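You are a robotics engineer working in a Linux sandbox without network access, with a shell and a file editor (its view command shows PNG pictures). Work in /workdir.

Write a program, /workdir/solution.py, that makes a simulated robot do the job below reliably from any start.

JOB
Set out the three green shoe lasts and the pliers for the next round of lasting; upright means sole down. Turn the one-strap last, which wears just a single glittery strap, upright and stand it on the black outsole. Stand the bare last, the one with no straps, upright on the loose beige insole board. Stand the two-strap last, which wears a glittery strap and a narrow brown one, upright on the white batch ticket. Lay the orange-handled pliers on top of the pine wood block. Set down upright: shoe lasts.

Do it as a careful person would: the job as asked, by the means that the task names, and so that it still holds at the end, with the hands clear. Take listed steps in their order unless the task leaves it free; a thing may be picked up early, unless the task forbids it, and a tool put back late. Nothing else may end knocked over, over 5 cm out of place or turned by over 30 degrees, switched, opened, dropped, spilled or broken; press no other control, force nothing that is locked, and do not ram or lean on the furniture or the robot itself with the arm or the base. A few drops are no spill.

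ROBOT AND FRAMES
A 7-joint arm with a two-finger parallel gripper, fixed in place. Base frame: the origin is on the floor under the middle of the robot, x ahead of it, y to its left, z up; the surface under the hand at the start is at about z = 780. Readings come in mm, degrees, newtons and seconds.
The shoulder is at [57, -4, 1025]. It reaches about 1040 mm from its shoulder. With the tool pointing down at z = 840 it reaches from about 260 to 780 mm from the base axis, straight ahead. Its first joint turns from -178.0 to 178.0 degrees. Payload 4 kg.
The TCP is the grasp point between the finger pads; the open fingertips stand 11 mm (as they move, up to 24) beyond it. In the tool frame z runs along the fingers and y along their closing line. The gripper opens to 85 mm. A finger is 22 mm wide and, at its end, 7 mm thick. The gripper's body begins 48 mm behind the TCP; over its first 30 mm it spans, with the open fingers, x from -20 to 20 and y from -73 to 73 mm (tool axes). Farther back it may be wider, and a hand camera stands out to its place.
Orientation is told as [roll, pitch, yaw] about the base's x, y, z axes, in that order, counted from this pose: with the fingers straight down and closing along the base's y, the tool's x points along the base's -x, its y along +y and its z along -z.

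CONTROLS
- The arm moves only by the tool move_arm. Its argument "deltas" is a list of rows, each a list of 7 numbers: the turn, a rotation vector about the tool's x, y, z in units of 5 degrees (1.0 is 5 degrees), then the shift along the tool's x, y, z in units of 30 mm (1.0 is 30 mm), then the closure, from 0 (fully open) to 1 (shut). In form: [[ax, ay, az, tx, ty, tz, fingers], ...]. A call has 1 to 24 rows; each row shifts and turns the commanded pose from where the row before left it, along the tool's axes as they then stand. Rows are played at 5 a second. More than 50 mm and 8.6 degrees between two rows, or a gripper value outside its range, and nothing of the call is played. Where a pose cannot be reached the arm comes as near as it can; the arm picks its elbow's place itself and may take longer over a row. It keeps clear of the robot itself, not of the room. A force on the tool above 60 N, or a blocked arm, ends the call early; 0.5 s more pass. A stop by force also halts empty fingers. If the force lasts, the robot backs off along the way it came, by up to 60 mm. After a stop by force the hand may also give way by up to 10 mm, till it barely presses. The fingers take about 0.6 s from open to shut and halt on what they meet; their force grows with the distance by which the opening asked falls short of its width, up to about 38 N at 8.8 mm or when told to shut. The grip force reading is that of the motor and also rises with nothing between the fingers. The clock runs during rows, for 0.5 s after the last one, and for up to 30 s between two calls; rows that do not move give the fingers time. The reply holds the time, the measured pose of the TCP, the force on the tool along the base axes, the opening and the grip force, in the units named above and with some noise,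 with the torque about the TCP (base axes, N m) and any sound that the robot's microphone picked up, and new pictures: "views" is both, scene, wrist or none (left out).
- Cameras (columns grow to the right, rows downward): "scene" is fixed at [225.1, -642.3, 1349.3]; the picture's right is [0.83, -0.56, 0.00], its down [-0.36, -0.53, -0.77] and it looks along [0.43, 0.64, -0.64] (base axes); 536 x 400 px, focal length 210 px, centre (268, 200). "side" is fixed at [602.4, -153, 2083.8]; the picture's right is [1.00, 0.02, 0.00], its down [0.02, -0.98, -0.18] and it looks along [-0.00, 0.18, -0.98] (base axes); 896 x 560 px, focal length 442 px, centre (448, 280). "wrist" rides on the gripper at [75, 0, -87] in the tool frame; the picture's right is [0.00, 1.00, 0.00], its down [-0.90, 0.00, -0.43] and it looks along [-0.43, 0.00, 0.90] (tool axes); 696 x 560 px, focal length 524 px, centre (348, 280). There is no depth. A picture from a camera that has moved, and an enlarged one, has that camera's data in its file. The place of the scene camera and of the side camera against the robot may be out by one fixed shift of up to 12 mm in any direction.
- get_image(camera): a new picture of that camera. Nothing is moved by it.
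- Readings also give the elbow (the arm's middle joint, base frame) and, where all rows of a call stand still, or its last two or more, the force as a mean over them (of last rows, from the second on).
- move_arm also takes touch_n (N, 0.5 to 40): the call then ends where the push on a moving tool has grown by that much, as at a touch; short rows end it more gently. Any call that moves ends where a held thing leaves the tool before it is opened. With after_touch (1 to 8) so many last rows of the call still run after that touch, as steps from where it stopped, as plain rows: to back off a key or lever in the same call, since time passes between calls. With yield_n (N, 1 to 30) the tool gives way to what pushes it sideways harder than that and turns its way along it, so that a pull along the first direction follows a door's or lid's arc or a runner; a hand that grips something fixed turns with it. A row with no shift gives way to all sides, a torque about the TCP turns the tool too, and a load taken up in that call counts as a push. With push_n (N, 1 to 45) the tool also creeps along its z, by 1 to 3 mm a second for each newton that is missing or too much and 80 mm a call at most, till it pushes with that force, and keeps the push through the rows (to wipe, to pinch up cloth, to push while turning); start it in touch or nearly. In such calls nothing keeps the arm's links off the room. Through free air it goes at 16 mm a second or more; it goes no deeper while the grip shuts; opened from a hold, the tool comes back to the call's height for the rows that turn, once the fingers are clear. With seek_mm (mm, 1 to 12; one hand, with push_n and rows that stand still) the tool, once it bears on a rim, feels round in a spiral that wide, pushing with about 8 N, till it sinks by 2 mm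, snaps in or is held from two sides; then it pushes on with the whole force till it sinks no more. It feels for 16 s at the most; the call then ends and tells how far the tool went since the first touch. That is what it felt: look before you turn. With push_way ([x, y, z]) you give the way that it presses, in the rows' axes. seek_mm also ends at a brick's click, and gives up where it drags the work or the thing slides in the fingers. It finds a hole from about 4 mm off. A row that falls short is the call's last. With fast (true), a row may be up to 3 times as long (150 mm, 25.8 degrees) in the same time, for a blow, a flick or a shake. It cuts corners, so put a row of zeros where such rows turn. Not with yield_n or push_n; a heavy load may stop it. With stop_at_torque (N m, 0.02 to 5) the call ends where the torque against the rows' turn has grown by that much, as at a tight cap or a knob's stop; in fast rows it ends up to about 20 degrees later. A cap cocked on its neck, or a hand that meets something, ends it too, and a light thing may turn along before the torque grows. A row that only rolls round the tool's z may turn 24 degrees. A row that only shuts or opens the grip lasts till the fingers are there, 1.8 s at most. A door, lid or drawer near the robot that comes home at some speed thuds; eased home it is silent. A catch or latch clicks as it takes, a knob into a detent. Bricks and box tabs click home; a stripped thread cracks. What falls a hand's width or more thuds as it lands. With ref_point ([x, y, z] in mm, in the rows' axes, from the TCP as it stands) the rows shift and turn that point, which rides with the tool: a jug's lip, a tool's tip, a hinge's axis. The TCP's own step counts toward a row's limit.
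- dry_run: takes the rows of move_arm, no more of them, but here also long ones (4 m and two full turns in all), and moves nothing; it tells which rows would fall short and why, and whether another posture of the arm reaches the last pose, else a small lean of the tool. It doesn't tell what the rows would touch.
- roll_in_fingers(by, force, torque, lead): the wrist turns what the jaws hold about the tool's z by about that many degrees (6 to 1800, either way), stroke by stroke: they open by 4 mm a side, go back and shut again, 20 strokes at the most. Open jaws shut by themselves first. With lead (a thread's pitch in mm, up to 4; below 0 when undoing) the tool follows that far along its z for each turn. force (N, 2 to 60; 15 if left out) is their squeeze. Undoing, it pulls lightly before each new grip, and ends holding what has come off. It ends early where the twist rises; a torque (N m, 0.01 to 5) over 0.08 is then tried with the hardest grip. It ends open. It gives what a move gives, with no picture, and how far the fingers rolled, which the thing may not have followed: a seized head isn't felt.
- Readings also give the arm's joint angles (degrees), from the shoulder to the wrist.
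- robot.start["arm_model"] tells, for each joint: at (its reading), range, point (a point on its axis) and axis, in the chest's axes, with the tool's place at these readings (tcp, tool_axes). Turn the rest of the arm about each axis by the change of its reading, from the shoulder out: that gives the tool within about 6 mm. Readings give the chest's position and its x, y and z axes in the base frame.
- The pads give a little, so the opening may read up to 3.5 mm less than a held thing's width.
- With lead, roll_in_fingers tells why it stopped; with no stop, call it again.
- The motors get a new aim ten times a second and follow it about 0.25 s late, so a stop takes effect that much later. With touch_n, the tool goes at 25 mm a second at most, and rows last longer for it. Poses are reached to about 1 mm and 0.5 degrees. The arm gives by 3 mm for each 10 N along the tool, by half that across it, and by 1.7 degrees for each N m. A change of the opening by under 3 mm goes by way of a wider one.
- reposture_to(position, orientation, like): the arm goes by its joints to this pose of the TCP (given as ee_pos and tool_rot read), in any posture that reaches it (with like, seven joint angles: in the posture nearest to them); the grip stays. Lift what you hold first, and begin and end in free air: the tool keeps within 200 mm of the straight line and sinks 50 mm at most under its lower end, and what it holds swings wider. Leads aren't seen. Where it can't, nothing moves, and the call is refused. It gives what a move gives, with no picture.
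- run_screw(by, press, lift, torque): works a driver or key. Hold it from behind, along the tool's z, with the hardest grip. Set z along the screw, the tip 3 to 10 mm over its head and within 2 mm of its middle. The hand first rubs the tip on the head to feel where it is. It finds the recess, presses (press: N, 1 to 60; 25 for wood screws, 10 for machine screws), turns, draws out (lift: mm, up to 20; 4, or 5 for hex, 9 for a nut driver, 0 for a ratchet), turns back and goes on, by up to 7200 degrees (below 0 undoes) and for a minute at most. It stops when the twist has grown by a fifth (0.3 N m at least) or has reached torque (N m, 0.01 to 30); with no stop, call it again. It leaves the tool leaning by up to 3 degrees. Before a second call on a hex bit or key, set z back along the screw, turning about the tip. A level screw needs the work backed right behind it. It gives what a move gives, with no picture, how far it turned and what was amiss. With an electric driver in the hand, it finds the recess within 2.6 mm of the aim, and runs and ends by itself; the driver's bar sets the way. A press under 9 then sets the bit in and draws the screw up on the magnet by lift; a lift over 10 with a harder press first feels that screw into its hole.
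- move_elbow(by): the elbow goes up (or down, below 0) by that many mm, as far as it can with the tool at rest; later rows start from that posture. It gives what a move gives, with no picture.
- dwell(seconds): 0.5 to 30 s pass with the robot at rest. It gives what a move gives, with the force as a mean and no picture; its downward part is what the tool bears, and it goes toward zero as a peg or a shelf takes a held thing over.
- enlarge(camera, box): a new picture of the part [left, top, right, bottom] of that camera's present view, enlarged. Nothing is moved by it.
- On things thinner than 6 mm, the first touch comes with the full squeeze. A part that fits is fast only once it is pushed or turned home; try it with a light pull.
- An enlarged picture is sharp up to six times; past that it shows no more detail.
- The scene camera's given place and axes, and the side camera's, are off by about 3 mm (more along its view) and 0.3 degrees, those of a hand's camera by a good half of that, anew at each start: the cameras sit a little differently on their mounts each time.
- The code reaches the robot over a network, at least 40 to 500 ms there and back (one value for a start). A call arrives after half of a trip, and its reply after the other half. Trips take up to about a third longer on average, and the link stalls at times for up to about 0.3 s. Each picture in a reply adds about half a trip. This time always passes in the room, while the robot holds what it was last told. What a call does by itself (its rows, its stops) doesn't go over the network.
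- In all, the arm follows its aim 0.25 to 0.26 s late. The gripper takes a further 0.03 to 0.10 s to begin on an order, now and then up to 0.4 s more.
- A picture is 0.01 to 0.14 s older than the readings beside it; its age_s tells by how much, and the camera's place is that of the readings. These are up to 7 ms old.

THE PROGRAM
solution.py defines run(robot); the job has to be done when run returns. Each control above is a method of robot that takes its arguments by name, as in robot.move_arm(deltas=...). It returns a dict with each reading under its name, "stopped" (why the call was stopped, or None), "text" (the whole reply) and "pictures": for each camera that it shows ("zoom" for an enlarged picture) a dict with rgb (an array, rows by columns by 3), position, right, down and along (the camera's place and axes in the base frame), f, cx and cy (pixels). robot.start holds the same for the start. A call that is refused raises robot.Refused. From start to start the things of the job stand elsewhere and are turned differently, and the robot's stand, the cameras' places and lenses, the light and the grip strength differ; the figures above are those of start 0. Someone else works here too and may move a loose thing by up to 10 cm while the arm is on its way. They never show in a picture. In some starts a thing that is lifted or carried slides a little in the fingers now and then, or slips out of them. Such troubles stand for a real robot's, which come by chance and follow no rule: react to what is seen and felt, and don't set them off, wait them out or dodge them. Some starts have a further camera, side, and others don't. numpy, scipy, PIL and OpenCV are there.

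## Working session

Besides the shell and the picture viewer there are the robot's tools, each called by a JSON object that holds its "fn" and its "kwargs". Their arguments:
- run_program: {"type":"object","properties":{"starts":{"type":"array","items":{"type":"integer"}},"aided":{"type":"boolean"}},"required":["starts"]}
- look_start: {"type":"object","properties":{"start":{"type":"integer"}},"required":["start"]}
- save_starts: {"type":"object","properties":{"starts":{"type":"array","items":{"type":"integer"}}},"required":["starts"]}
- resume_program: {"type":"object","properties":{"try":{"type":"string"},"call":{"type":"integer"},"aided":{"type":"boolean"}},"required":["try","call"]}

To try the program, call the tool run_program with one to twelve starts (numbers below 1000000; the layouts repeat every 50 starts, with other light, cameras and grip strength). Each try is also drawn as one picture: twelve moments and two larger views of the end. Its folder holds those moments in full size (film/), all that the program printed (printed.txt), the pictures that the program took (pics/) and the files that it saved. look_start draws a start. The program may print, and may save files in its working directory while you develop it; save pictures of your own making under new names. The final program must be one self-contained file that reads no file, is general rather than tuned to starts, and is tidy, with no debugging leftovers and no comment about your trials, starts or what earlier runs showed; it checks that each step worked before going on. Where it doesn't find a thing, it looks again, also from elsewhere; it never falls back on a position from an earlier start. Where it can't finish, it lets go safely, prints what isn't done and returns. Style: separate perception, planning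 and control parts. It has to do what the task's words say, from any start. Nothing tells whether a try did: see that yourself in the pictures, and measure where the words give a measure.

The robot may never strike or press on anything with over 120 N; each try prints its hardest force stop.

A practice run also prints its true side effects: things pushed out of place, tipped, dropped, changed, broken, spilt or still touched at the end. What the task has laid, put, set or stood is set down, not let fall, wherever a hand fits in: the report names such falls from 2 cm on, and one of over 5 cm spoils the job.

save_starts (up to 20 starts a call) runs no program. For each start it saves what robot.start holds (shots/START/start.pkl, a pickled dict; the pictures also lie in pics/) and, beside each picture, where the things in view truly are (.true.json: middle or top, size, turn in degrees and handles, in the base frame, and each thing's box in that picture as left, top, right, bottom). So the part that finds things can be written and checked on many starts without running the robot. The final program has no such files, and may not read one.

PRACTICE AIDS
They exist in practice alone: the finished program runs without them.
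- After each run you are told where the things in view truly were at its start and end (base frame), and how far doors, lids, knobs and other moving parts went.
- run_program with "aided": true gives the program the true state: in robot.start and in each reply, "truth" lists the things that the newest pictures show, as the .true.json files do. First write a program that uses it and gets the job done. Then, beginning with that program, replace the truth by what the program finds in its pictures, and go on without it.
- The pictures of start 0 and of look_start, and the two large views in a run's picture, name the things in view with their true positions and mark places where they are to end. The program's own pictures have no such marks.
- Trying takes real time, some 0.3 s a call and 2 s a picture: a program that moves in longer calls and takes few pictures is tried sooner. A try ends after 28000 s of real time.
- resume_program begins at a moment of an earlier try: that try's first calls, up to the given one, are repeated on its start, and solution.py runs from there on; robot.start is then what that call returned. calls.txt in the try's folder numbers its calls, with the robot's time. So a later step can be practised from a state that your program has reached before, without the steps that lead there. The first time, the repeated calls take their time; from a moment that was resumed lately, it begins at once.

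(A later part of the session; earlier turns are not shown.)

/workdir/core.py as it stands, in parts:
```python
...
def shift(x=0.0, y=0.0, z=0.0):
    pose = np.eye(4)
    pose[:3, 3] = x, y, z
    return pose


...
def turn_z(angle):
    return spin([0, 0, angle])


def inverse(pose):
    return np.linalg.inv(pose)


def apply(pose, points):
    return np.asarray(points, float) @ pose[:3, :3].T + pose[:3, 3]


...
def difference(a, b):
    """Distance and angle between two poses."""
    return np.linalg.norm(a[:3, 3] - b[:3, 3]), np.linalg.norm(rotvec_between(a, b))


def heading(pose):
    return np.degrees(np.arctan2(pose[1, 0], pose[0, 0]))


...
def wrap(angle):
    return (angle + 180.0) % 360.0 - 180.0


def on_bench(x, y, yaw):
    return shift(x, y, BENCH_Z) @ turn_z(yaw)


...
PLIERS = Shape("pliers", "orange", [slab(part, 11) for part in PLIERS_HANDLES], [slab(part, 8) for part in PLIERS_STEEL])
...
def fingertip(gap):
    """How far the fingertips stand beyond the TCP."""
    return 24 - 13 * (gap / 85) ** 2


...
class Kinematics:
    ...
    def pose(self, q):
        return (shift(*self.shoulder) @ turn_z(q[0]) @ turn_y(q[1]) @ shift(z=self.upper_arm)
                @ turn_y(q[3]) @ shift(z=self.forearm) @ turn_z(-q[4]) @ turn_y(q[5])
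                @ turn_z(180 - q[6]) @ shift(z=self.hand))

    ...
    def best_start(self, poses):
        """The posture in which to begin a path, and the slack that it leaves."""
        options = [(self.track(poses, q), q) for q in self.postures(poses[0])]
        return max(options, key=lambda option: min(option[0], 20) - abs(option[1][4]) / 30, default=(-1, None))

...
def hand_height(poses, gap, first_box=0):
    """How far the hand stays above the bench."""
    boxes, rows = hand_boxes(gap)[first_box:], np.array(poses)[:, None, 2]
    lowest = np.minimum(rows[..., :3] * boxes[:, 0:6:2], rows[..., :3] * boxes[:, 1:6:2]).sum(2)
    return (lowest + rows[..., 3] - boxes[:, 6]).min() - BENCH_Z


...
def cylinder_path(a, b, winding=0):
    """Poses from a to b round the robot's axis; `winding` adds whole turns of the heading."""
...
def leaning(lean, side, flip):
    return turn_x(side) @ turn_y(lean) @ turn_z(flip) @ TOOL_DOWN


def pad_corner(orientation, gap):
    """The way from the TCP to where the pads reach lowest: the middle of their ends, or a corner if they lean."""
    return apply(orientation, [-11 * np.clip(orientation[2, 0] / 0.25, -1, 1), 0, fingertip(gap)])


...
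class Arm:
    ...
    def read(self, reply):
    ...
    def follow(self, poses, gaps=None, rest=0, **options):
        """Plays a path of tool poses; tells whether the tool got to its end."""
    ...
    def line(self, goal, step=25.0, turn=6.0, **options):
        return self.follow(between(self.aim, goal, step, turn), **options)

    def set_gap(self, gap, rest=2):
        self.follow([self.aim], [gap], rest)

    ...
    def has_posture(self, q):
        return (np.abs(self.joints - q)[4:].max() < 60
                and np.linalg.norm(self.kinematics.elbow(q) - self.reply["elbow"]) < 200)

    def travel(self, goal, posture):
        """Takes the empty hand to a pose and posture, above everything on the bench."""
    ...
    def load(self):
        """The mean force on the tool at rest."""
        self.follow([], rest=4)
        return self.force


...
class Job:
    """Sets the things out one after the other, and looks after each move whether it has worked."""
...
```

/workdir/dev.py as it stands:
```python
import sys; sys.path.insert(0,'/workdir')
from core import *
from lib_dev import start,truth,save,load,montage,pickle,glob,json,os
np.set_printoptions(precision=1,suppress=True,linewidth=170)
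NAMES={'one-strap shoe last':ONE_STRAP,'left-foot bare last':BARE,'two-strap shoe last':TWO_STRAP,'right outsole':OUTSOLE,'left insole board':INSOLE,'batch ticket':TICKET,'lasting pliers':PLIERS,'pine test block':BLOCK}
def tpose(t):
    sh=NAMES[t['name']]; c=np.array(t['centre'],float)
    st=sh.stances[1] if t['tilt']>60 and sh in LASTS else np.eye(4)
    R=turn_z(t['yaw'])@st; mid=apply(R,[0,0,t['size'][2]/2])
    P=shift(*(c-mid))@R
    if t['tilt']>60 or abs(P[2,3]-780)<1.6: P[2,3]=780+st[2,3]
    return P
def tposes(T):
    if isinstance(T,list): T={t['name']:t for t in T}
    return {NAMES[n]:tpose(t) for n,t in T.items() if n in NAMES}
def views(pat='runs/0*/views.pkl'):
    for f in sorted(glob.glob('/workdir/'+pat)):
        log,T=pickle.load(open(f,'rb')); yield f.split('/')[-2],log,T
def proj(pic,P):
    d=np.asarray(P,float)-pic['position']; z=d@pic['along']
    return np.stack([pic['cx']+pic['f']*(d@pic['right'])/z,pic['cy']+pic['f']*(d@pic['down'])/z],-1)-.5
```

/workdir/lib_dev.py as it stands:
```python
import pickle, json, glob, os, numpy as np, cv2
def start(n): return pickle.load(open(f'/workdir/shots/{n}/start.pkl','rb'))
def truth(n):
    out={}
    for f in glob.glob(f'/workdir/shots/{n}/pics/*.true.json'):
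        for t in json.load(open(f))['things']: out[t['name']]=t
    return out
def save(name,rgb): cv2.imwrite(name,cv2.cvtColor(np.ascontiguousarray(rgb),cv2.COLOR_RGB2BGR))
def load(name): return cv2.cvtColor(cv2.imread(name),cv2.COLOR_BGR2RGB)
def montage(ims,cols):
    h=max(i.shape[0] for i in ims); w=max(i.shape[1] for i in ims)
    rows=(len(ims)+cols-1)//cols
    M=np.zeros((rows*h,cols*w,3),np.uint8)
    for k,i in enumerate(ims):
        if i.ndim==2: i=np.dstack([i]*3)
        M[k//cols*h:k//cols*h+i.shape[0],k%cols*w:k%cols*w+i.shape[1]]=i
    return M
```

```bash
cd /workdir && cat runs/017_start1/log.txt; echo; cat runs/017_start8/log.txt
```

```text
-5 0 1.5 LOST gap 52 52 0 fz -0.4 -0.8 dz -1.0 W -2.5 com [17.   7.8] tilt 0 moved [ 5.1 12.   7. ]
-5 0 -1 ok gap 53 52 52 fz -1.3 1.6 dz 1.1 W -2.9 com [ 3.6 -2.6] tilt 15 moved [ 2.  1. 30.]
12 0 1.5 ok gap 57 57 57 fz 0.6 3.0 dz -0.6 W -1.3 com [67.2 45.5] tilt 11 moved [ 0.4  2.2 24. ]
12 0 -1 ok gap 57 57 57 fz 0.8 4.6 dz 1.9 W -1.1 com [ 81.7 -10.5] tilt 11 moved [ 3.2  2.6 24. ]
30 0 1.5 ok gap 58 58 57 fz -1.3 2.4 dz 0.6 W -2.6 com [25.9 20.8] tilt 12 moved [-1.  2. 26.]
30 0 -1 ok gap 58 58 58 fz -1.0 2.2 dz 2.7 W -1.6 com [18.8 22.6] tilt 10 moved [ 0.9 -2.  22. ]
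-48 0 1.5 ok gap 30 30 29 fz -1.2 0.4 dz 0.4 W -2.5 com [-38.4  18.3] tilt 13 moved [ 1.5 -1.3 23. ]
-48 0 -1 ok gap 30 29 23 fz 4.0 5.2 dz 1.1 W -2.3 com [-36.  14.] tilt 19 moved [ 9.1 -2.5 23. ]
-5 -40 1.5 unreachable
-5 -40 -1 unreachable
12 -40 1.5 LOST gap 54 0 0 fz -0.9 2.5 dz 2.5 W -0.9 com [  2.1 -34.6] tilt 0 moved [ 7.2 -1.   7. ]
12 -40 -1 LOST gap 56 0 0 fz -0.5 4.8 dz 2.2 W -0.4 com [ 18.9 102.4] tilt 0 moved [8.  0.7 7. ]
30 -40 1.5 ok gap 58 57 58 fz -1.1 2.6 dz -0.3 W -1.6 com [4.7 7.1] tilt 11 moved [ 4.   3.6 23. ]
30 -40 -1 ok gap 58 58 58 fz -0.5 4.6 dz 2.1 W -2.4 com [33.2  2.2] tilt 11 moved [ 2.3  2.2 24. ]
-48 -40 1.5 unreachable
-48 -40 -1 unreachable
-5 40 1.5 ok gap 38 38 38 fz 0.1 10.2 dz 3.4 W -2.6 com [-4.2  5.2] tilt 1 moved [ 8.5  1.  27. ]
-5 40 -1 ok gap 44 38 38 fz -0.8 8.4 dz 4.9 W -2.9 com [-9.3 -4.2] tilt 0 moved [ 9.3 -2.1 24. ]
12 40 1.5 LOST gap 57 56 0 fz 0.9 3.0 dz -0.8 W -1.5 com [20.4 -7.4] tilt 0 moved [-9.8 28.3  7. ]
12 40 -1 LOST gap 55 0 0 fz 0.7 4.9 dz 2.3 W 0.1 com [41.1 11. ] tilt 0 moved [ 5.4 -4.5  7. ]
30 40 1.5 ok gap 58 58 58 fz 0.2 0.4 dz 0.8 W -1.1 com [-5.  -5.4] tilt 11 moved [ 1.4  0.  24. ]
30 40 -1 ok gap 58 58 58 fz -0.1 7.0 dz 2.1 W -2.2 com [35.8 28.9] tilt 12 moved [-0. -0. 25.]
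-48 40 1.5 LOST gap 18 18 0 fz -0.2 6.9 dz 4.0 W -2.1 com [-59.1  17.6] tilt 0 moved [5.7 1.3 7. ]
-48 40 -1 LOST gap 21 18 0 fz 3.5 8.3 dz 3.6 W -2.8 com [-47.5 -18.2] tilt 0 moved [-6.4  5.2  7. ]

-5 0 1.5 ok gap 52 52 51 fz -0.6 0.4 dz 0.2 W -1.5 com [13.7 15.3] tilt 14 moved [ 2.1  0.7 30. ]
-5 0 -1 ok gap 52 52 51 fz -1.6 1.2 dz 1.1 W -2.9 com [-5.1 -1. ] tilt 14 moved [ 1.4  1.4 29. ]
12 0 1.5 ok gap 58 58 58 fz 0.1 -0.3 dz 1.0 W -2.0 com [57.4  5.6] tilt 13 moved [-0.7  0.7 27. ]
12 0 -1 ok gap 57 57 57 fz -1.0 0.7 dz 1.9 W -2.4 com [ 45.1 -20.6] tilt 13 moved [ 2.8 -0.  27. ]
30 0 1.5 ok gap 58 58 58 fz -0.1 0.3 dz 2.5 W -1.5 com [63.2 29.1] tilt 12 moved [ 1.4 -0.  26. ]
30 0 -1 ok gap 58 58 58 fz -0.1 3.1 dz 2.7 W -1.5 com [ 68.6 -15.8] tilt 12 moved [ 2.8 -0.1 25. ]
-48 0 1.5 ok gap 29 29 28 fz 1.0 1.1 dz 1.6 W -2.2 com [-40.3  20.4] tilt 13 moved [-0.8 -2.1 23. ]
-48 0 -1 ok gap 29 27 24 fz 0.9 2.0 dz 1.4 W -1.7 com [-19.2 -16.3] tilt 19 moved [ 6.4 -3.4 24. ]
-5 -40 1.5 LOST gap 44 0 0 fz 0.1 5.0 dz 3.2 W 0.4 com [-47.2  28.2] tilt 0 moved [ 8.  -0.7  7. ]
-5 -40 -1 LOST gap 48 0 0 fz -0.3 4.0 dz 2.4 W -0.7 com [  13.5 -118.8] tilt 0 moved [9.1 1.7 7. ]
12 -40 1.5 LOST gap 55 0 0 fz -0.8 3.2 dz 2.7 W 1.0 com [-8.9 11.6] tilt 0 moved [2.7 1.7 7. ]
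12 -40 -1 LOST gap 56 0 0 fz -1.0 3.5 dz 2.3 W -1.4 com [8.3 4.3] tilt 0 moved [7.1 0.4 7. ]
30 -40 1.5 ok gap 58 58 58 fz -1.5 -1.5 dz 0.3 W -2.4 com [35.2 28.2] tilt 11 moved [ 1.4 -1.4 24. ]
30 -40 -1 ok gap 58 58 58 fz -0.1 4.0 dz 2.2 W -1.8 com [54.6 50.1] tilt 10 moved [ 2.1  0.7 22. ]
-48 -40 1.5 ok gap 22 17 17 fz 1.4 3.8 dz 1.8 W -1.3 com [-1.3 28.7] tilt 10 moved [ 3.6  3.5 17. ]
-48 -40 -1 LOST gap 25 18 0 fz 0.5 2.3 dz 2.9 W -1.8 com [-62.2  18.5] tilt 0 moved [5.3 4.6 7. ]
-5 40 1.5 unreachable
-5 40 -1 unreachable
12 40 1.5 unreachable
12 40 -1 unreachable
30 40 1.5 unreachable
30 40 -1 unreachable
-48 40 1.5 unreachable
-48 40 -1 unreachable
```

```bash
cd /workdir && cat > tmp/pl.py <<'E'
from dev import *
V=pickle.load(open('runs/016_start14/pictures.pkl','rb'))
ims=[]
for n,pics,T,gap in V:
    if n not in range(84,93) : continue
    P=tposes(T).get(PLIERS)
    if P is None: continue
    pic=pics['wrist']
    xs,ys=np.meshgrid(np.arange(-105,105,.2),np.arange(45,-45,-.2))
    uv=proj(pic,apply(P,np.stack([xs,ys,0*xs+8],-1))).astype(np.float32)
    im=cv2.remap(np.asarray(pic['rgb']),uv[...,0],uv[...,1],cv2.INTER_CUBIC)
    for x in range(-100,101,10): cv2.line(im,(int((x+105)*5),0),(int((x+105)*5),12 if x%50 else 30),(255,0,255),1)
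    for y in range(-40,41,10): cv2.line(im,(0,int((45-y)*5)),(12 if y else 30,int((45-y)*5)),(255,0,255),1)
    print(n,np.linalg.norm(pic['position']-P[:3,3])); 
    if im.mean()>20: ims.append(im)
save('tmp/m.png',np.vstack(ims[-2:]))
E
./py tmp/pl.py
```

```text
85 511.07829145836365
87 397.81498212108596
89 455.12251097918687
92 253.57630015441117
```

View /workdir/tmp/m.png

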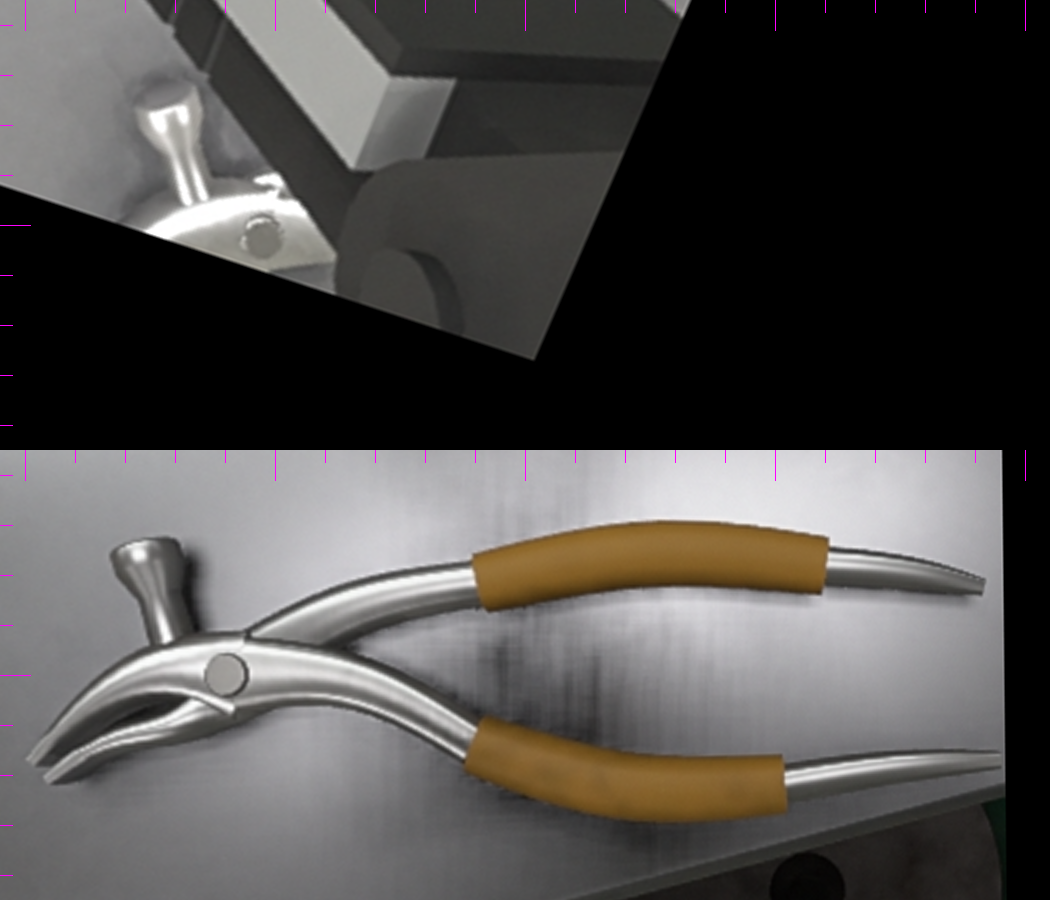

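```bash
cd /workdir && cat > exp_pliers.py <<'E'
import core
from dev import *
def run(robot):
    job=core.Job(robot); arm=job.arm; K=arm.kinematics; out=open('log.txt','w')
    def log(*a): print(*a,file=out,flush=True)
    def tr():
        o=robot.get_image(camera='scene'); t=[t for t in o['truth'] if t['name']=='lasting pliers']
        return t[0] if t else None
    t=tr(); P=tpose(t)
    az=np.degrees(np.arctan2(P[1,3],P[0,3])); home=P.copy()
    for kind,x,lean in TRIALS:
        z=0
        P=tpose(tr() or t); P[2,3]=780
        if kind=='one': w=12; yc=np.interp(x,[-25,-8,10],[14,19,23]); yaw=12; og=26
        else: w=np.interp(x,[-50,-20,-8,12,33,60],[17,33,42,54,59,56])+4; yc=4; yaw=-8; og=w+18
        best=None
        for flip in (0,180):
            turn=turn_z(yaw)@leaning(lean,0,flip); g=shift(*([x,yc,z]-pad_corner(turn,w)))@turn; tool=P@g
            hover=tool@shift(z=-30); hover=shift(z=40)@hover
            s,q=K.best_start([hover,tool])
            if s>4 and hand_height([tool],og,2)>3 and (best is None or s>best[0]): best=s,q,tool,hover
        if best is None: log(kind,x,lean,'unreachable'); continue
        s,q,tool,hover=best
        arm.closure=1-og/85
        if difference(arm.aim,hover)[1]>50 or not arm.has_posture(q): arm.travel(hover,q)
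        else: arm.line(hover)
        arm.line(shift(z=25)@tool)
        arm.follow([],rest=4); f0,t0=arm.force,arm.torque
        arm.line(tool,12,rest=2); fz=arm.force[2]-f0[2]
        arm.set_gap(0,rest=3); g1=arm.gap; fz2=arm.force[2]-f0[2]; dz=arm.pose[2,3]-tool[2,3]
        ok=arm.line(shift(z=70)@tool,8,rest=4)
        g2=arm.gap; F=arm.force-f0; t1=tr() or t
        if ok:
            ok=arm.follow([shift(20,0,90)@tool,shift(-20,0,90)@tool]*6+[shift(0,0,70)@tool],rest=8)
        t=tr() or t
        log(kind,x,lean,'ok' if ok else 'LOST','gap %.0f %.0f %.0f'%(g1,g2,arm.gap),'fz %.1f %.1f dz %.1f'%(fz,fz2,dz),'W %.1f'%F[2],'tilt',t1['tilt'],t['tilt'],'moved',apply(inverse(P),t['centre']),'yaw %d'%wrap(t['yaw']-heading(P)))
        back=shift(*(home[:3,3]-P[:3,3]))@tool
        if ok: arm.line(shift(z=70)@back); arm.line(back,5,touch_n=5)
        arm.set_gap(og); arm.line(shift(z=60)@arm.aim)
TRIALS=[(k,x,l) for l in (0,-40,40,-20,20) for k,x in (('one',-10),('one',-4),('one',4),('two',-16),('two',-24))]
E
```

```text
(no output)
```

{"fn": "run_program", "kwargs": {"starts": [1,8], "aided": true}}

```text
start 1: the program ran to its end; ended at 514 s after 286 calls; force stops 1, the hardest at 60 N; side effects: none; picture: runs/018_start1/film.png
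truly, at the start (base frame, mm): one-strap shoe last middle [696.0, 424.0, 812.0], turned -116.0 degrees; right outsole middle [471.0, 145.0, 782.0], turned -137.0 degrees; left-foot bare last middle [347.0, 717.0, 830.0], turned 0.0 degrees; left insole board middle [69.0, 538.0, 804.0], turned -137.0 degrees; two-strap shoe last middle [573.0, 537.0, 832.0], turned 45.0 degrees; batch ticket middle [392.0, 294.0, 781.0], turned -120.0 degrees; lasting pliers middle [543.0, 4.0, 787.0], turned -157.0 degrees; pine test block middle [704.0, -30.0, 797.0], turned -143.0 degrees
truly, at the end (base frame, mm): one-strap shoe last middle [696.0, 424.0, 812.0], turned -116.0 degrees; right outsole middle [471.0, 145.0, 782.0], turned -137.0 degrees; left-foot bare last middle [347.0, 717.0, 830.0], turned 0.0 degrees; left insole board middle [69.0, 538.0, 804.0], turned -137.0 degrees; two-strap shoe last middle [573.0, 537.0, 832.0], turned 45.0 degrees; batch ticket middle [392.0, 294.0, 781.0], turned -120.0 degrees; lasting pliers middle [563.0, -30.0, 787.0], turned -141.0 degrees; pine test block middle [704.0, -30.0, 797.0], turned -143.0 degrees; pliers handle middle [574.0, -38.0, 786.0], turned to -0.0 degrees (shut 0.0, open 32.0); air stapler middle [823.0, -176.0, 801.0], turned 144.0 degrees; stapler trigger middle [844.0, -156.0, 800.0], turned to -0.0 degrees (shut 0.0, open 24.0); air coupler middle [758.0, -273.0, 800.0], turned 144.0 degrees; safety foot middle [912.0, -117.0, 796.0], slid to -0.0 (shut 0.0, open 5.0); magazine cover middle [864.0, -234.0, 799.0], slid to 0.0 (shut 0.0, open 105.0); staple carton middle [901.0, -257.0, 791.0], turned -102.0 degrees
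truly, parts that move: pliers handle turns from 0 (shut) to 32 (open) degrees: 1.5 at the start, -0 to 32 on the way, -0 at the end; stapler trigger turns from 0 (shut) to 24 (open) degrees: -0 at the start, -0 to -0 on the way, -0 at the end; safety foot slides from 0 (shut) to 5 (open) mm: -0 at the start, -0 to -0 on the way, -0 at the end; magazine cover slides from 0 (shut) to 105 (open) mm: 0 at the start, 0 to 0 on the way, 0 at the end; stand pin turns from 0 (shut) to 360 (open) degrees: 0 at the start, 0 to 0 on the way, 0 at the end; stand wing screw turns from 0 (shut) to 180 (open) degrees: 0 at the start, 0 to 0 on the way, 0 at the end

start 8: the program ran to its end; ended at 389 s after 230 calls; force stops 0; side effects: none; picture: runs/018_start8/film.png
truly, at the start (base frame, mm): one-strap shoe last middle [766.0, 424.0, 812.0], turned -116.0 degrees; right outsole middle [444.0, 117.0, 782.0], turned -45.0 degrees; left-foot bare last middle [319.0, 751.0, 830.0], turned 126.0 degrees; left insole board middle [138.0, 558.0, 804.0], turned -10.0 degrees; two-strap shoe last middle [579.0, 573.0, 832.0], turned 41.0 degrees; batch ticket middle [549.0, 224.0, 781.0], turned -38.0 degrees; lasting pliers middle [729.0, 69.0, 787.0], turned -45.0 degrees; pine test block middle [1020.0, 162.0, 797.0], turned 5.0 degrees
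truly, at the end (base frame, mm): one-strap shoe last middle [766.0, 424.0, 812.0], turned -116.0 degrees; right outsole middle [444.0, 117.0, 782.0], turned -45.0 degrees; left-foot bare last middle [319.0, 751.0, 830.0], turned 126.0 degrees; left insole board middle [138.0, 558.0, 804.0], turned -10.0 degrees; two-strap shoe last middle [579.0, 573.0, 832.0], turned 41.0 degrees; batch ticket middle [549.0, 224.0, 781.0], turned -38.0 degrees; lasting pliers middle [738.0, 86.0, 787.0], turned -25.0 degrees; pine test block middle [1020.0, 162.0, 797.0], turned 5.0 degrees; pliers handle middle [742.0, 110.0, 786.0], turned to 11.2 degrees (shut 0.0, open 32.0); air stapler middle [894.0, -176.0, 801.0], turned 144.0 degrees; safety foot middle [983.0, -117.0, 796.0], slid to -0.0 (shut 0.0, open 5.0); magazine cover middle [935.0, -234.0, 799.0], slid to 0.0 (shut 0.0, open 105.0)
truly, parts that move: pliers handle turns from 0 (shut) to 32 (open) degrees: 1.5 at the start, -0 to 32 on the way, 11.2 at the end; stapler trigger turns from 0 (shut) to 24 (open) degrees: -0 at the start, -0 to -0 on the way, -0 at the end; magazine cover slides from 0 (shut) to 105 (open) mm: 0 at the start, 0 to 0 on the way, 0 at the end; staple carton flap turns from 0 (shut) to 88 (open) degrees: 86 at the start, 86 to 86 on the way, 86 at the end; safety foot slides from 0 (shut) to 5 (open) mm: -0 at the start, -0 to -0 on the way, -0 at the end
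```

```bash
cd /workdir && cat runs/018_start1/log.txt; echo; cat runs/018_start8/log.txt
```

```text
one -10 0 ok gap 13 13 13 fz 1.3 3.5 dz 0.6 W -3.2 tilt 0 0 moved [-0.5  1.3 75. ] yaw -2
one -4 0 ok gap 14 14 13 fz -0.5 0.0 dz 1.1 W -2.9 tilt 0 42 moved [  5.6 -25.5  47. ] yaw -30
one 4 0 ok gap 2 0 0 fz 15.4 0.1 dz 0.4 W -0.4 tilt 0 0 moved [0. 0. 7.] yaw 0
two -16 0 ok gap 14 14 14 fz 10.4 5.1 dz 5.1 W -3.4 tilt 0 24 moved [-2.  13.9 61. ] yaw 12
two -24 0 ok gap 39 39 39 fz -0.1 0.6 dz 2.0 W -3.2 tilt 0 0 moved [-2.1 -0.7 77. ] yaw -2
one -10 -40 unreachable
one -4 -40 unreachable
one 4 -40 unreachable
two -16 -40 unreachable
two -24 -40 unreachable
one -10 40 ok gap 12 12 12 fz 0.1 1.2 dz 0.9 W -2.7 tilt 28 35 moved [  5.4 -21.8  52. ] yaw -26
one -4 40 ok gap 0 0 0 fz 11.2 2.1 dz 0.0 W 0.5 tilt 0 0 moved [0. 0. 7.] yaw 0
one 4 40 unreachable
two -16 40 LOST gap 14 0 0 fz 1.2 4.8 dz 2.4 W -1.2 tilt 0 0 moved [-5.  16.3  7. ] yaw 11
two -24 40 LOST gap 13 0 0 fz 13.8 15.3 dz 8.9 W 0.5 tilt 0 0 moved [-3.7 15.7  7. ] yaw 12
one -10 -20 LOST gap 13 0 0 fz 5.3 5.6 dz 0.3 W 1.5 tilt 0 0 moved [ -0.4 -23.1   7. ] yaw -23
one -4 -20 ok gap 0 0 0 fz 10.6 2.7 dz 0.2 W 0.4 tilt 0 0 moved [0. 0. 7.] yaw 0
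one 4 -20 ok gap 0 0 0 fz -0.1 -0.2 dz 0.2 W -0.6 tilt 0 0 moved [0. 0. 7.] yaw 0
two -16 -20 ok gap 13 13 12 fz -0.5 3.1 dz 3.2 W -3.1 tilt 2 5 moved [ 0.1 17.7 70. ] yaw 13
two -24 -20 ok gap 15 14 14 fz 2.1 1.6 dz 2.1 W -4.5 tilt 18 24 moved [ 1.1 17.1 68. ] yaw 14
one -10 20 ok gap 0 0 0 fz 6.8 -0.4 dz 1.9 W -0.4 tilt 0 0 moved [ 0. -0.  7.] yaw 0
one -4 20 ok gap 0 0 0 fz 7.9 2.8 dz 0.0 W -0.4 tilt 0 0 moved [0. 0. 7.] yaw 0
one 4 20 ok gap 0 0 0 fz 0.2 -0.4 dz 1.4 W 0.1 tilt 0 0 moved [0. 0. 7.] yaw 0
two -16 20 LOST gap 16 0 0 fz 6.2 5.7 dz 3.4 W 0.7 tilt 0 0 moved [-4.9 18.1  7. ] yaw 12
two -24 20 LOST gap 13 0 0 fz 10.8 15.9 dz 9.3 W 0.3 tilt 0 0 moved [-7.7 18.2  7. ] yaw 17

one -10 0 ok gap 13 13 13 fz 1.3 2.5 dz 0.7 W -2.5 tilt 0 0 moved [-2.1 -2.1 74. ] yaw -4
one -4 0 ok gap 13 13 13 fz 0.9 1.5 dz 0.5 W -2.0 tilt 0 2 moved [-1.2 -2.9 76. ] yaw -3
one 4 0 ok gap 14 13 13 fz 1.7 0.9 dz 1.5 W -2.5 tilt 31 34 moved [  3.9 -23.   47. ] yaw -26
two -16 0 LOST gap 14 0 0 fz 8.8 10.4 dz 9.6 W -0.4 tilt 0 0 moved [-3.8 15.7  7. ] yaw 13
two -24 0 ok gap 39 39 39 fz 0.5 3.7 dz 0.9 W -2.0 tilt 0 0 moved [ 0.  0. 76.] yaw 1
one -10 -40 LOST gap 12 12 0 fz 1.1 0.1 dz 0.7 W -2.9 tilt 32 0 moved [ 26.1 -20.8   7. ] yaw -22
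one -4 -40 ok gap 0 0 0 fz 11.6 1.7 dz -0.2 W -0.3 tilt 0 0 moved [-0.  0.  7.] yaw 0
one 4 -40 ok gap 0 0 0 fz 7.9 3.2 dz 0.0 W -0.6 tilt 0 0 moved [0. 0. 7.] yaw -1
two -16 -40 ok gap 13 13 12 fz 9.2 3.1 dz 2.4 W -2.7 tilt 19 20 moved [ 0.4 15.1 67. ] yaw 13
two -24 -40 LOST gap 16 14 0 fz 10.4 5.5 dz 1.7 W -2.5 tilt 32 0 moved [-17.7  -3.3   7. ] yaw 25
one -10 40 unreachable
one -4 40 unreachable
one 4 40 unreachable
two -16 40 unreachable
two -24 40 unreachable
one -10 -20 ok gap 0 0 0 fz 12.6 1.6 dz 0.8 W 1.2 tilt 0 0 moved [-0.  0.  7.] yaw 0
one -4 -20 ok gap 0 0 0 fz 0.3 1.2 dz -0.1 W 0.1 tilt 0 0 moved [0. 0. 7.] yaw 0
one 4 -20 ok gap 0 0 0 fz -0.9 -1.3 dz 0.5 W -0.9 tilt 0 0 moved [0. 0. 7.] yaw 0
two -16 -20 ok gap 13 12 12 fz -0.4 4.3 dz 3.1 W -4.2 tilt 4 8 moved [-1.2 16.9 72. ] yaw 12
two -24 -20 ok gap 15 14 14 fz 9.1 3.7 dz 2.2 W -1.4 tilt 21 26 moved [-2.8 14.  61. ] yaw 12
one -10 20 unreachable
one -4 20 unreachable
one 4 20 unreachable
two -16 20 unreachable
two -24 20 unreachable
```

```bash
cd /workdir && python - <<'E'
s=open('exp_pliers.py').read()
s=s[:s.index('TRIALS=[')]+"TRIALS=[('two',x,l) for l in (0,-20,20,-40,40,-55,55) for x in ((-28,-24,-20) if l==0 else (-26,-21,-16))]\n"
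s=s.replace("w=np.interp(x,[-50,-20,-8,12,33,60],[17,33,42,54,59,56])+4; yc=4; yaw=-8; og=w+18","w=37; yc=4; yaw=-8; og=62")
open('exp_pliers.py','w').write(s)
E
```

```text
(no output)
```

{"fn": "run_program", "kwargs": {"starts": [12,17], "aided": true}}

```text
start 12: the program ran to its end; ended at 249 s after 173 calls; force stops 0; side effects: none; picture: runs/019_start12/film.png
truly, at the start (base frame, mm): one-strap shoe last middle [696.0, 424.0, 812.0], turned -116.0 degrees; right outsole middle [322.0, 260.0, 782.0], turned 47.0 degrees; left-foot bare last middle [334.0, 679.0, 830.0], turned -12.0 degrees; left insole board middle [137.0, 480.0, 804.0], turned -178.0 degrees; two-strap shoe last middle [568.0, 568.0, 832.0], turned 37.0 degrees; batch ticket middle [460.0, 120.0, 781.0], turned 142.0 degrees; lasting pliers middle [589.0, -71.0, 787.0], turned 116.0 degrees; pine test block middle [758.0, 132.0, 797.0], turned 150.0 degrees; pliers handle middle [578.0, -80.0, 786.0], turned to 1.5 degrees (shut 0.0, open 32.0)
truly, at the end (base frame, mm): one-strap shoe last middle [696.0, 424.0, 812.0], turned -116.0 degrees; right outsole middle [322.0, 260.0, 782.0], turned 47.0 degrees; left-foot bare last middle [334.0, 679.0, 830.0], turned -12.0 degrees; left insole board middle [137.0, 480.0, 804.0], turned -178.0 degrees; two-strap shoe last middle [568.0, 568.0, 832.0], turned 37.0 degrees; batch ticket middle [460.0, 120.0, 781.0], turned 142.0 degrees; lasting pliers middle [608.0, -69.0, 787.0], turned 1.0 degrees; pine test block middle [758.0, 132.0, 797.0], turned 150.0 degrees; pliers handle middle [604.0, -56.0, 786.0], turned to 0.1 degrees (shut 0.0, open 32.0); air stapler middle [823.0, -176.0, 801.0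], turned 144.0 degrees; stapler trigger middle [844.0, -156.0, 800.0], turned to -0.0 degrees (shut 0.0, open 24.0); magazine cover middle [864.0, -234.0, 799.0], slid to 0.0 (shut 0.0, open 105.0); safety foot middle [912.0, -117.0, 796.0], slid to -0.0 (shut 0.0, open 5.0); staple carton middle [901.0, -257.0, 791.0], turned -102.0 degrees
truly, parts that move: pliers handle turns from 0 (shut) to 32 (open) degrees: 1.5 at the start, -0 to 1.9 on the way, 0.1 at the end; stapler trigger turns from 0 (shut) to 24 (open) degrees: -0 at the start, -0 to -0 on the way, -0 at the end; magazine cover slides from 0 (shut) to 105 (open) mm: 0 at the start, 0 to 0 on the way, 0 at the end; safety foot slides from 0 (shut) to 5 (open) mm: -0 at the start, -0 to -0 on the way, -0 at the end; stand pin turns from 0 (shut) to 360 (open) degrees: 0 at the start, 0 to 0 on the way, 0 at the end; stand wing screw turns from 0 (shut) to 180 (open) degrees: 0 at the start, 0 to 0 on the way, 0 at the end

start 17: the program ran to its end; ended at 360 s after 233 calls; force stops 0; side effects: none; picture: runs/019_start17/film.png
truly, at the start (base frame, mm): one-strap shoe last middle [696.0, 424.0, 812.0], turned -116.0 degrees; right outsole middle [373.0, 117.0, 782.0], turned -45.0 degrees; left-foot bare last middle [141.0, 736.0, 830.0], turned 126.0 degrees; left insole board middle [173.0, 389.0, 804.0], turned 48.0 degrees; two-strap shoe last middle [588.0, 572.0, 832.0], turned 36.0 degrees; batch ticket middle [437.0, 235.0, 781.0], turned 41.0 degrees; lasting pliers middle [581.0, -52.0, 787.0], turned -91.0 degrees; pine test block middle [904.0, 171.0, 797.0], turned -58.0 degrees; pliers handle middle [596.0, -48.0, 786.0], turned to 1.5 degrees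 (shut 0.0, open 32.0)
truly, at the end (base frame, mm): one-strap shoe last middle [696.0, 424.0, 812.0], turned -116.0 degrees; right outsole middle [373.0, 117.0, 782.0], turned -45.0 degrees; left-foot bare last middle [141.0, 736.0, 830.0], turned 126.0 degrees; left insole board middle [173.0, 389.0, 804.0], turned 48.0 degrees; two-strap shoe last middle [588.0, 572.0, 832.0], turned 36.0 degrees; batch ticket middle [437.0, 235.0, 781.0], turned 41.0 degrees; lasting pliers middle [578.0, -57.0, 787.0], turned -161.0 degrees; pine test block middle [904.0, 171.0, 797.0], turned -58.0 degrees; pliers handle middle [577.0, -44.0, 787.0], turned to -0.0 degrees (shut 0.0, open 32.0); air stapler middle [823.0, -176.0, 801.0], turned 144.0 degrees; air coupler middle [758.0, -273.0, 800.0], turned 144.0 degrees; magazine cover middle [864.0, -234.0, 799.0], slid to 0.0 (shut 0.0, open 105.0); safety foot middle [912.0, -117.0, 796.0], slid to -0.0 (shut 0.0, open 5.0); staple carton middle [901.0, -257.0, 791.0], turned -102.0 degrees; staple carton flap middle [886.0, -322.0, 782.0], turned to 86.0 degrees (shut 0.0, open 88.0); stand pin middle [455.0, -245.0, 488.0], turned to 0.0 degrees (shut 0.0, open 360.0)
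truly, parts that move: pliers handle turns from 0 (shut) to 32 (open) degrees: 1.5 at the start, -0 to 4.7 on the way, -0 at the end; safety foot slides from 0 (shut) to 5 (open) mm: -0 at the start, -0 to -0 on the way, -0 at the end; magazine cover slides from 0 (shut) to 105 (open) mm: 0 at the start, 0 to 0 on the way, 0 at the end; staple carton flap turns from 0 (shut) to 88 (open) degrees: 86 at the start, 86 to 86 on the way, 86 at the end; stand pin turns from 0 (shut) to 360 (open) degrees: 0 at the start, 0 to 0 on the way, 0 at the end; stand wing screw turns from 0 (shut) to 180 (open) degrees: 0 at the start, 0 to 0 on the way, 0 at the end
```

```bash
cd /workdir && cat runs/019_start12/log.txt; echo; cat runs/019_start17/log.txt
```

```text
two -28 0 ok gap 36 36 36 fz 0.8 4.0 dz 1.4 W -2.2 tilt 4 12 moved [ 1.8 -0.9 69. ] yaw -2
two -24 0 ok gap 38 38 38 fz 0.4 3.8 dz 1.4 W -1.9 tilt 0 0 moved [ 1.8 -0.8 75. ] yaw -1
two -20 0 ok gap 39 39 39 fz 0.0 0.5 dz 1.2 W -1.9 tilt 0 1 moved [ 1.6 -1.6 75. ] yaw -5
two -26 -20 LOST gap 31 0 0 fz -1.1 10.6 dz 8.6 W -0.3 tilt 0 0 moved [8.2 0.  7. ] yaw -6
two -21 -20 LOST gap 32 0 0 fz 1.1 11.6 dz 8.1 W -0.3 tilt 0 0 moved [7.2 1.  7. ] yaw -7
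two -16 -20 LOST gap 34 0 0 fz 0.1 12.2 dz 8.8 W 0.2 tilt 0 0 moved [7.  0.9 7. ] yaw -6
two -26 20 LOST gap 35 33 0 fz 0.4 4.7 dz 1.7 W -2.5 tilt 37 5 moved [-98.6 -31.7  12. ] yaw -73
two -21 20 LOST gap 36 35 0 fz -1.4 2.7 dz 1.2 W -2.8 tilt 37 5 moved [ 12.3 -18.2   7. ] yaw 0
two -16 20 ok gap 38 38 38 fz 0.3 2.9 dz 1.1 W -3.1 tilt 3 3 moved [ 1.3  0.5 76. ] yaw -3
two -26 -40 LOST gap 35 0 0 fz 0.2 4.5 dz 1.5 W -0.8 tilt 0 0 moved [ 5.4 -0.1  7. ] yaw -6
two -21 -40 LOST gap 36 0 0 fz 0.3 4.4 dz 2.0 W 0.8 tilt 0 0 moved [6.3 0.2 7. ] yaw -8
two -16 -40 LOST gap 36 0 0 fz 1.4 7.8 dz 3.3 W 0.6 tilt 0 0 moved [ 7.6 -3.2  7. ] yaw -8
two -26 40 unreachable
two -21 40 unreachable
two -16 40 unreachable
two -26 -55 unreachable
two -21 -55 unreachable
two -16 -55 unreachable
two -26 55 unreachable
two -21 55 unreachable
two -16 55 unreachable

two -28 0 ok gap 37 37 36 fz -0.4 1.7 dz 1.8 W -3.0 tilt 1 1 moved [ 2.1 -3.  74. ] yaw -2
two -24 0 ok gap 38 38 38 fz -0.5 1.3 dz 1.5 W -4.1 tilt 0 0 moved [ 1.1 -0.9 75. ] yaw -1
two -20 0 ok gap 39 39 39 fz 0.5 0.4 dz 1.5 W -2.5 tilt 0 1 moved [ 0.1 -1.  75. ] yaw -4
two -26 -20 LOST gap 34 0 0 fz 0.4 10.2 dz 5.9 W 0.6 tilt 0 0 moved [7.9 1.3 7. ] yaw -5
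two -21 -20 LOST gap 33 4 4 fz -1.0 11.7 dz 7.7 W 0.3 tilt 0 0 moved [7.5 2.9 7. ] yaw -4
two -16 -20 LOST gap 34 0 0 fz 0.1 13.5 dz 9.0 W -0.1 tilt 0 0 moved [4.8 1.3 7. ] yaw -5
two -26 20 ok gap 34 31 10 fz -0.6 2.5 dz 1.5 W -2.2 tilt 40 91 moved [ 8.5 -0.1 57. ] yaw -8
two -21 20 LOST gap 36 0 0 fz -0.8 1.6 dz 1.7 W -0.9 tilt 179 180 moved [ 13.6 -22.1   7. ] yaw -11
two -16 20 ok gap 38 37 37 fz 0.7 3.7 dz 1.5 W -2.3 tilt 176 176 moved [ 1.8  3.1 73. ] yaw -9
two -26 -40 LOST gap 34 0 0 fz 0.3 3.5 dz 1.7 W 0.8 tilt 180 180 moved [7.6 3.1 7. ] yaw -7
two -21 -40 unreachable
two -16 -40 unreachable
two -26 40 LOST gap 35 0 0 fz 0.1 4.2 dz 1.3 W -0.4 tilt 180 180 moved [2.4 7.7 7. ] yaw -3
two -21 40 LOST gap 37 0 0 fz 0.1 1.7 dz 1.7 W 0.1 tilt 180 180 moved [-1.4 -0.   7. ] yaw 9
two -16 40 ok gap 38 38 38 fz -0.3 4.4 dz 1.7 W -2.0 tilt 179 178 moved [ 3.4  3.8 74. ] yaw -10
two -26 -55 unreachable
two -21 -55 unreachable
two -16 -55 unreachable
two -26 55 LOST gap 35 0 0 fz 0.9 4.1 dz 2.6 W 1.0 tilt 180 180 moved [6.2 3.8 7. ] yaw -10
two -21 55 LOST gap 36 0 0 fz -0.7 6.2 dz 2.2 W -0.7 tilt 180 180 moved [ 5.8 -0.2  7. ] yaw -4
two -16 55 ok gap 37 36 36 fz 0.8 7.1 dz 4.2 W -3.0 tilt 173 172 moved [ 4.2  3.4 68. ] yaw -10
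```

```bash
cd /workdir && cat > exp_pliers.py <<'E'
import core
from dev import *
def run(robot):
    job=core.Job(robot); arm=job.arm; K=arm.kinematics; out=open('log.txt','w')
    def log(*a): print(*a,file=out,flush=True)
    def tr():
        o=robot.get_image(camera='scene'); t=[t for t in o['truth'] if t['name']=='lasting pliers']
        return t[0] if t else None
    t=tr(); P=tpose(t)
    az=np.degrees(np.arctan2(P[1,3],P[0,3])); home=on_bench(P[0,3],P[1,3],az+180)
    def grab(x,lean,yaw,z,P,extra=()):
        best=None; w=38; og=62
        for flip in (0,180):
            turn=turn_z(yaw)@leaning(lean,0,flip); g=shift(*([x,4,z]-apply(turn,[11*np.sign(turn[0,0]),0,fingertip(w)])))@turn; tool=P@g
            hover=shift(z=40)@tool@shift(z=-30)
            s,q=K.best_start([hover,tool]+(cylinder_path(tool,home@g) if extra else []))
            if s>4 and hand_height([tool],og,2)>3 and (best is None or s>best[0]): best=s,q,tool,hover,g
        if best is None: return None,None
        s,q,tool,hover,g=best
        arm.closure=1-og/85
        if difference(arm.aim,hover)[1]>50 or not arm.has_posture(q): arm.travel(hover,q)
        else: arm.line(hover)
        arm.line(tool,12,rest=2)
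        arm.set_gap(0,rest=3); return tool,g
    for x,lean,yaw,z in TRIALS:
        t=tr() or t; P=tpose(t); P[2,3]=780
        if t['tilt']>90: log('flipped'); return
        if difference(P,home)[1]>35 or difference(P,home)[0]>60:
            tool,g=grab(-13,0,-8,0,P,True)
            if tool is None: log('cannot'); return
            arm.line(shift(z=20)@tool,8); arm.follow(cylinder_path(arm.aim,shift(z=20)@home@g)); arm.line(home@g,5,touch_n=5); arm.set_gap(62); arm.line(shift(z=60)@arm.aim)
            t=tr() or t; P=tpose(t); P[2,3]=780
        tool,g=grab(x,lean,yaw,z,P)
        if tool is None: log(x,lean,'unreachable'); continue
        g1=arm.gap; dz=arm.pose[2,3]-tool[2,3]
        ok=arm.line(shift(z=40)@tool,8,rest=2)
        g2=arm.gap
        if ok: ok=arm.follow([shift(20,0,45)@tool,shift(-20,0,45)@tool]*8+[shift(0,0,40)@tool],rest=6)
        t=tr() or t
        log(x,lean,yaw,z,'ok' if ok else 'LOST','gap %.1f %.1f %.1f'%(g1,g2,arm.gap),'F%d dz %.1f'%(arm.reply['finger_force'],dz),'tilt',t['tilt'],'moved',apply(inverse(P),t['centre']),'yaw %d'%wrap(t['yaw']-heading(P)))
        back=home@turn_z(-wrap(t['yaw']-heading(P)))@g if ok and t['tilt']<20 else tool
        if ok: arm.line(shift(z=40)@back); arm.line(back,5,touch_n=5)
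        arm.set_gap(62); arm.line(shift(z=60)@arm.aim)
TRIALS=[(x,l,-10,0) for l in (0,12,25,40,55) for x in (-17,-13,-9,-5,-1)]
E
```

```text
(no output)
```

{"fn": "run_program", "kwargs": {"starts": [9,17], "aided": true}}

```text
start 9: the program ran to its end; ended at 683 s after 307 calls; force stops 0; side effects: none; picture: runs/020_start9/film.png
truly, at the start (base frame, mm): one-strap shoe last middle [766.0, 353.0, 812.0], turned -116.0 degrees; right outsole middle [444.0, 46.0, 782.0], turned -45.0 degrees; left-foot bare last middle [318.0, 537.0, 830.0], turned 135.0 degrees; left insole board middle [191.0, 358.0, 804.0], turned -91.0 degrees; two-strap shoe last middle [563.0, 406.0, 832.0], turned 34.0 degrees; batch ticket middle [464.0, 204.0, 781.0], turned -36.0 degrees; lasting pliers middle [729.0, -10.0, 787.0], turned 128.0 degrees; pine test block middle [834.0, 117.0, 797.0], turned -79.0 degrees
truly, at the end (base frame, mm): one-strap shoe last middle [766.0, 353.0, 812.0], turned -116.0 degrees; right outsole middle [444.0, 46.0, 782.0], turned -45.0 degrees; left-foot bare last middle [318.0, 537.0, 830.0], turned 135.0 degrees; left insole board middle [191.0, 358.0, 804.0], turned -91.0 degrees; two-strap shoe last middle [563.0, 406.0, 832.0], turned 34.0 degrees; batch ticket middle [464.0, 204.0, 781.0], turned -36.0 degrees; lasting pliers middle [731.0, 7.0, 787.0], turned 145.0 degrees; pine test block middle [834.0, 117.0, 797.0], turned -79.0 degrees; pliers handle middle [727.0, -5.0, 786.0], turned to -0.0 degrees (shut 0.0, open 32.0); air stapler middle [894.0, -247.0, 801.0], turned 144.0 degrees; stapler trigger middle [915.0, -227.0, 800.0], turned to -0.0 degrees (shut 0.0, open 24.0); safety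 foot middle [983.0, -187.0, 796.0], slid to -0.0 (shut 0.0, open 5.0); air coupler middle [828.0, -344.0, 800.0], turned 144.0 degrees; magazine cover middle [935.0, -305.0, 799.0], slid to 0.0 (shut 0.0, open 105.0); staple carton middle [972.0, -328.0, 791.0], turned -102.0 degrees
truly, parts that move: pliers handle turns from 0 (shut) to 32 (open) degrees: 1.5 at the start, -0 to 32 on the way, -0 at the end; stapler trigger turns from 0 (shut) to 24 (open) degrees: -0 at the start, -0 to -0 on the way, -0 at the end; safety foot slides from 0 (shut) to 5 (open) mm: -0 at the start, -0 to -0 on the way, -0 at the end; magazine cover slides from 0 (shut) to 105 (open) mm: 0 at the start, 0 to 0 on the way, 0 at the end; staple carton flap turns from 0 (shut) to 88 (open) degrees: 86 at the start, 86 to 86 on the way, 86 at the end

start 17: the program ran to its end; ended at 437 s after 250 calls; force stops 0; side effects: none; picture: runs/020_start17/film.png
truly, at the start (base frame, mm): one-strap shoe last middle [696.0, 424.0, 812.0], turned -116.0 degrees; right outsole middle [373.0, 117.0, 782.0], turned -45.0 degrees; left-foot bare last middle [141.0, 736.0, 830.0], turned 126.0 degrees; left insole board middle [173.0, 389.0, 804.0], turned 48.0 degrees; two-strap shoe last middle [588.0, 572.0, 832.0], turned 36.0 degrees; batch ticket middle [437.0, 235.0, 781.0], turned 41.0 degrees; lasting pliers middle [581.0, -52.0, 787.0], turned -91.0 degrees; pine test block middle [904.0, 171.0, 797.0], turned -58.0 degrees; pliers handle middle [596.0, -48.0, 786.0], turned to 1.5 degrees (shut 0.0, open 32.0)
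truly, at the end (base frame, mm): one-strap shoe last middle [696.0, 424.0, 812.0], turned -116.0 degrees; right outsole middle [373.0, 117.0, 782.0], turned -45.0 degrees; left-foot bare last middle [141.0, 736.0, 830.0], turned 126.0 degrees; left insole board middle [173.0, 389.0, 804.0], turned 48.0 degrees; two-strap shoe last middle [588.0, 572.0, 832.0], turned 36.0 degrees; batch ticket middle [437.0, 235.0, 781.0], turned 41.0 degrees; lasting pliers middle [557.0, -50.0, 787.0], turned 169.0 degrees; pine test block middle [904.0, 171.0, 797.0], turned -58.0 degrees; pliers handle middle [558.0, -64.0, 786.0], turned to -0.0 degrees (shut 0.0, open 32.0); air stapler middle [823.0, -176.0, 801.0], turned 144.0 degrees; air coupler middle [758.0, -273.0, 800.0], turned 144.0 degrees; magazine cover middle [864.0, -234.0, 799.0], slid to 0.0 (shut 0.0, open 105.0); safety foot middle [912.0, -117.0, 796.0], slid to -0.0 (shut 0.0, open 5.0); staple carton middle [901.0, -257.0, 791.0], turned -102.0 degrees; staple carton flap middle [886.0, -322.0, 782.0], turned to 86.0 degrees (shut 0.0, open 88.0)
truly, parts that move: pliers handle turns from 0 (shut) to 32 (open) degrees: 1.5 at the start, -0 to 1.5 on the way, -0 at the end; safety foot slides from 0 (shut) to 5 (open) mm: -0 at the start, -0 to -0 on the way, -0 at the end; magazine cover slides from 0 (shut) to 105 (open) mm: 0 at the start, 0 to 0 on the way, 0 at the end; staple carton flap turns from 0 (shut) to 88 (open) degrees: 86 at the start, 86 to 86 on the way, 86 at the end; stand pin turns from 0 (shut) to 360 (open) degrees: 0 at the start, 0 to 0 on the way, 0 at the end; stand wing screw turns from 0 (shut) to 180 (open) degrees: 0 at the start, 0 to 0 on the way, 0 at the end
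```

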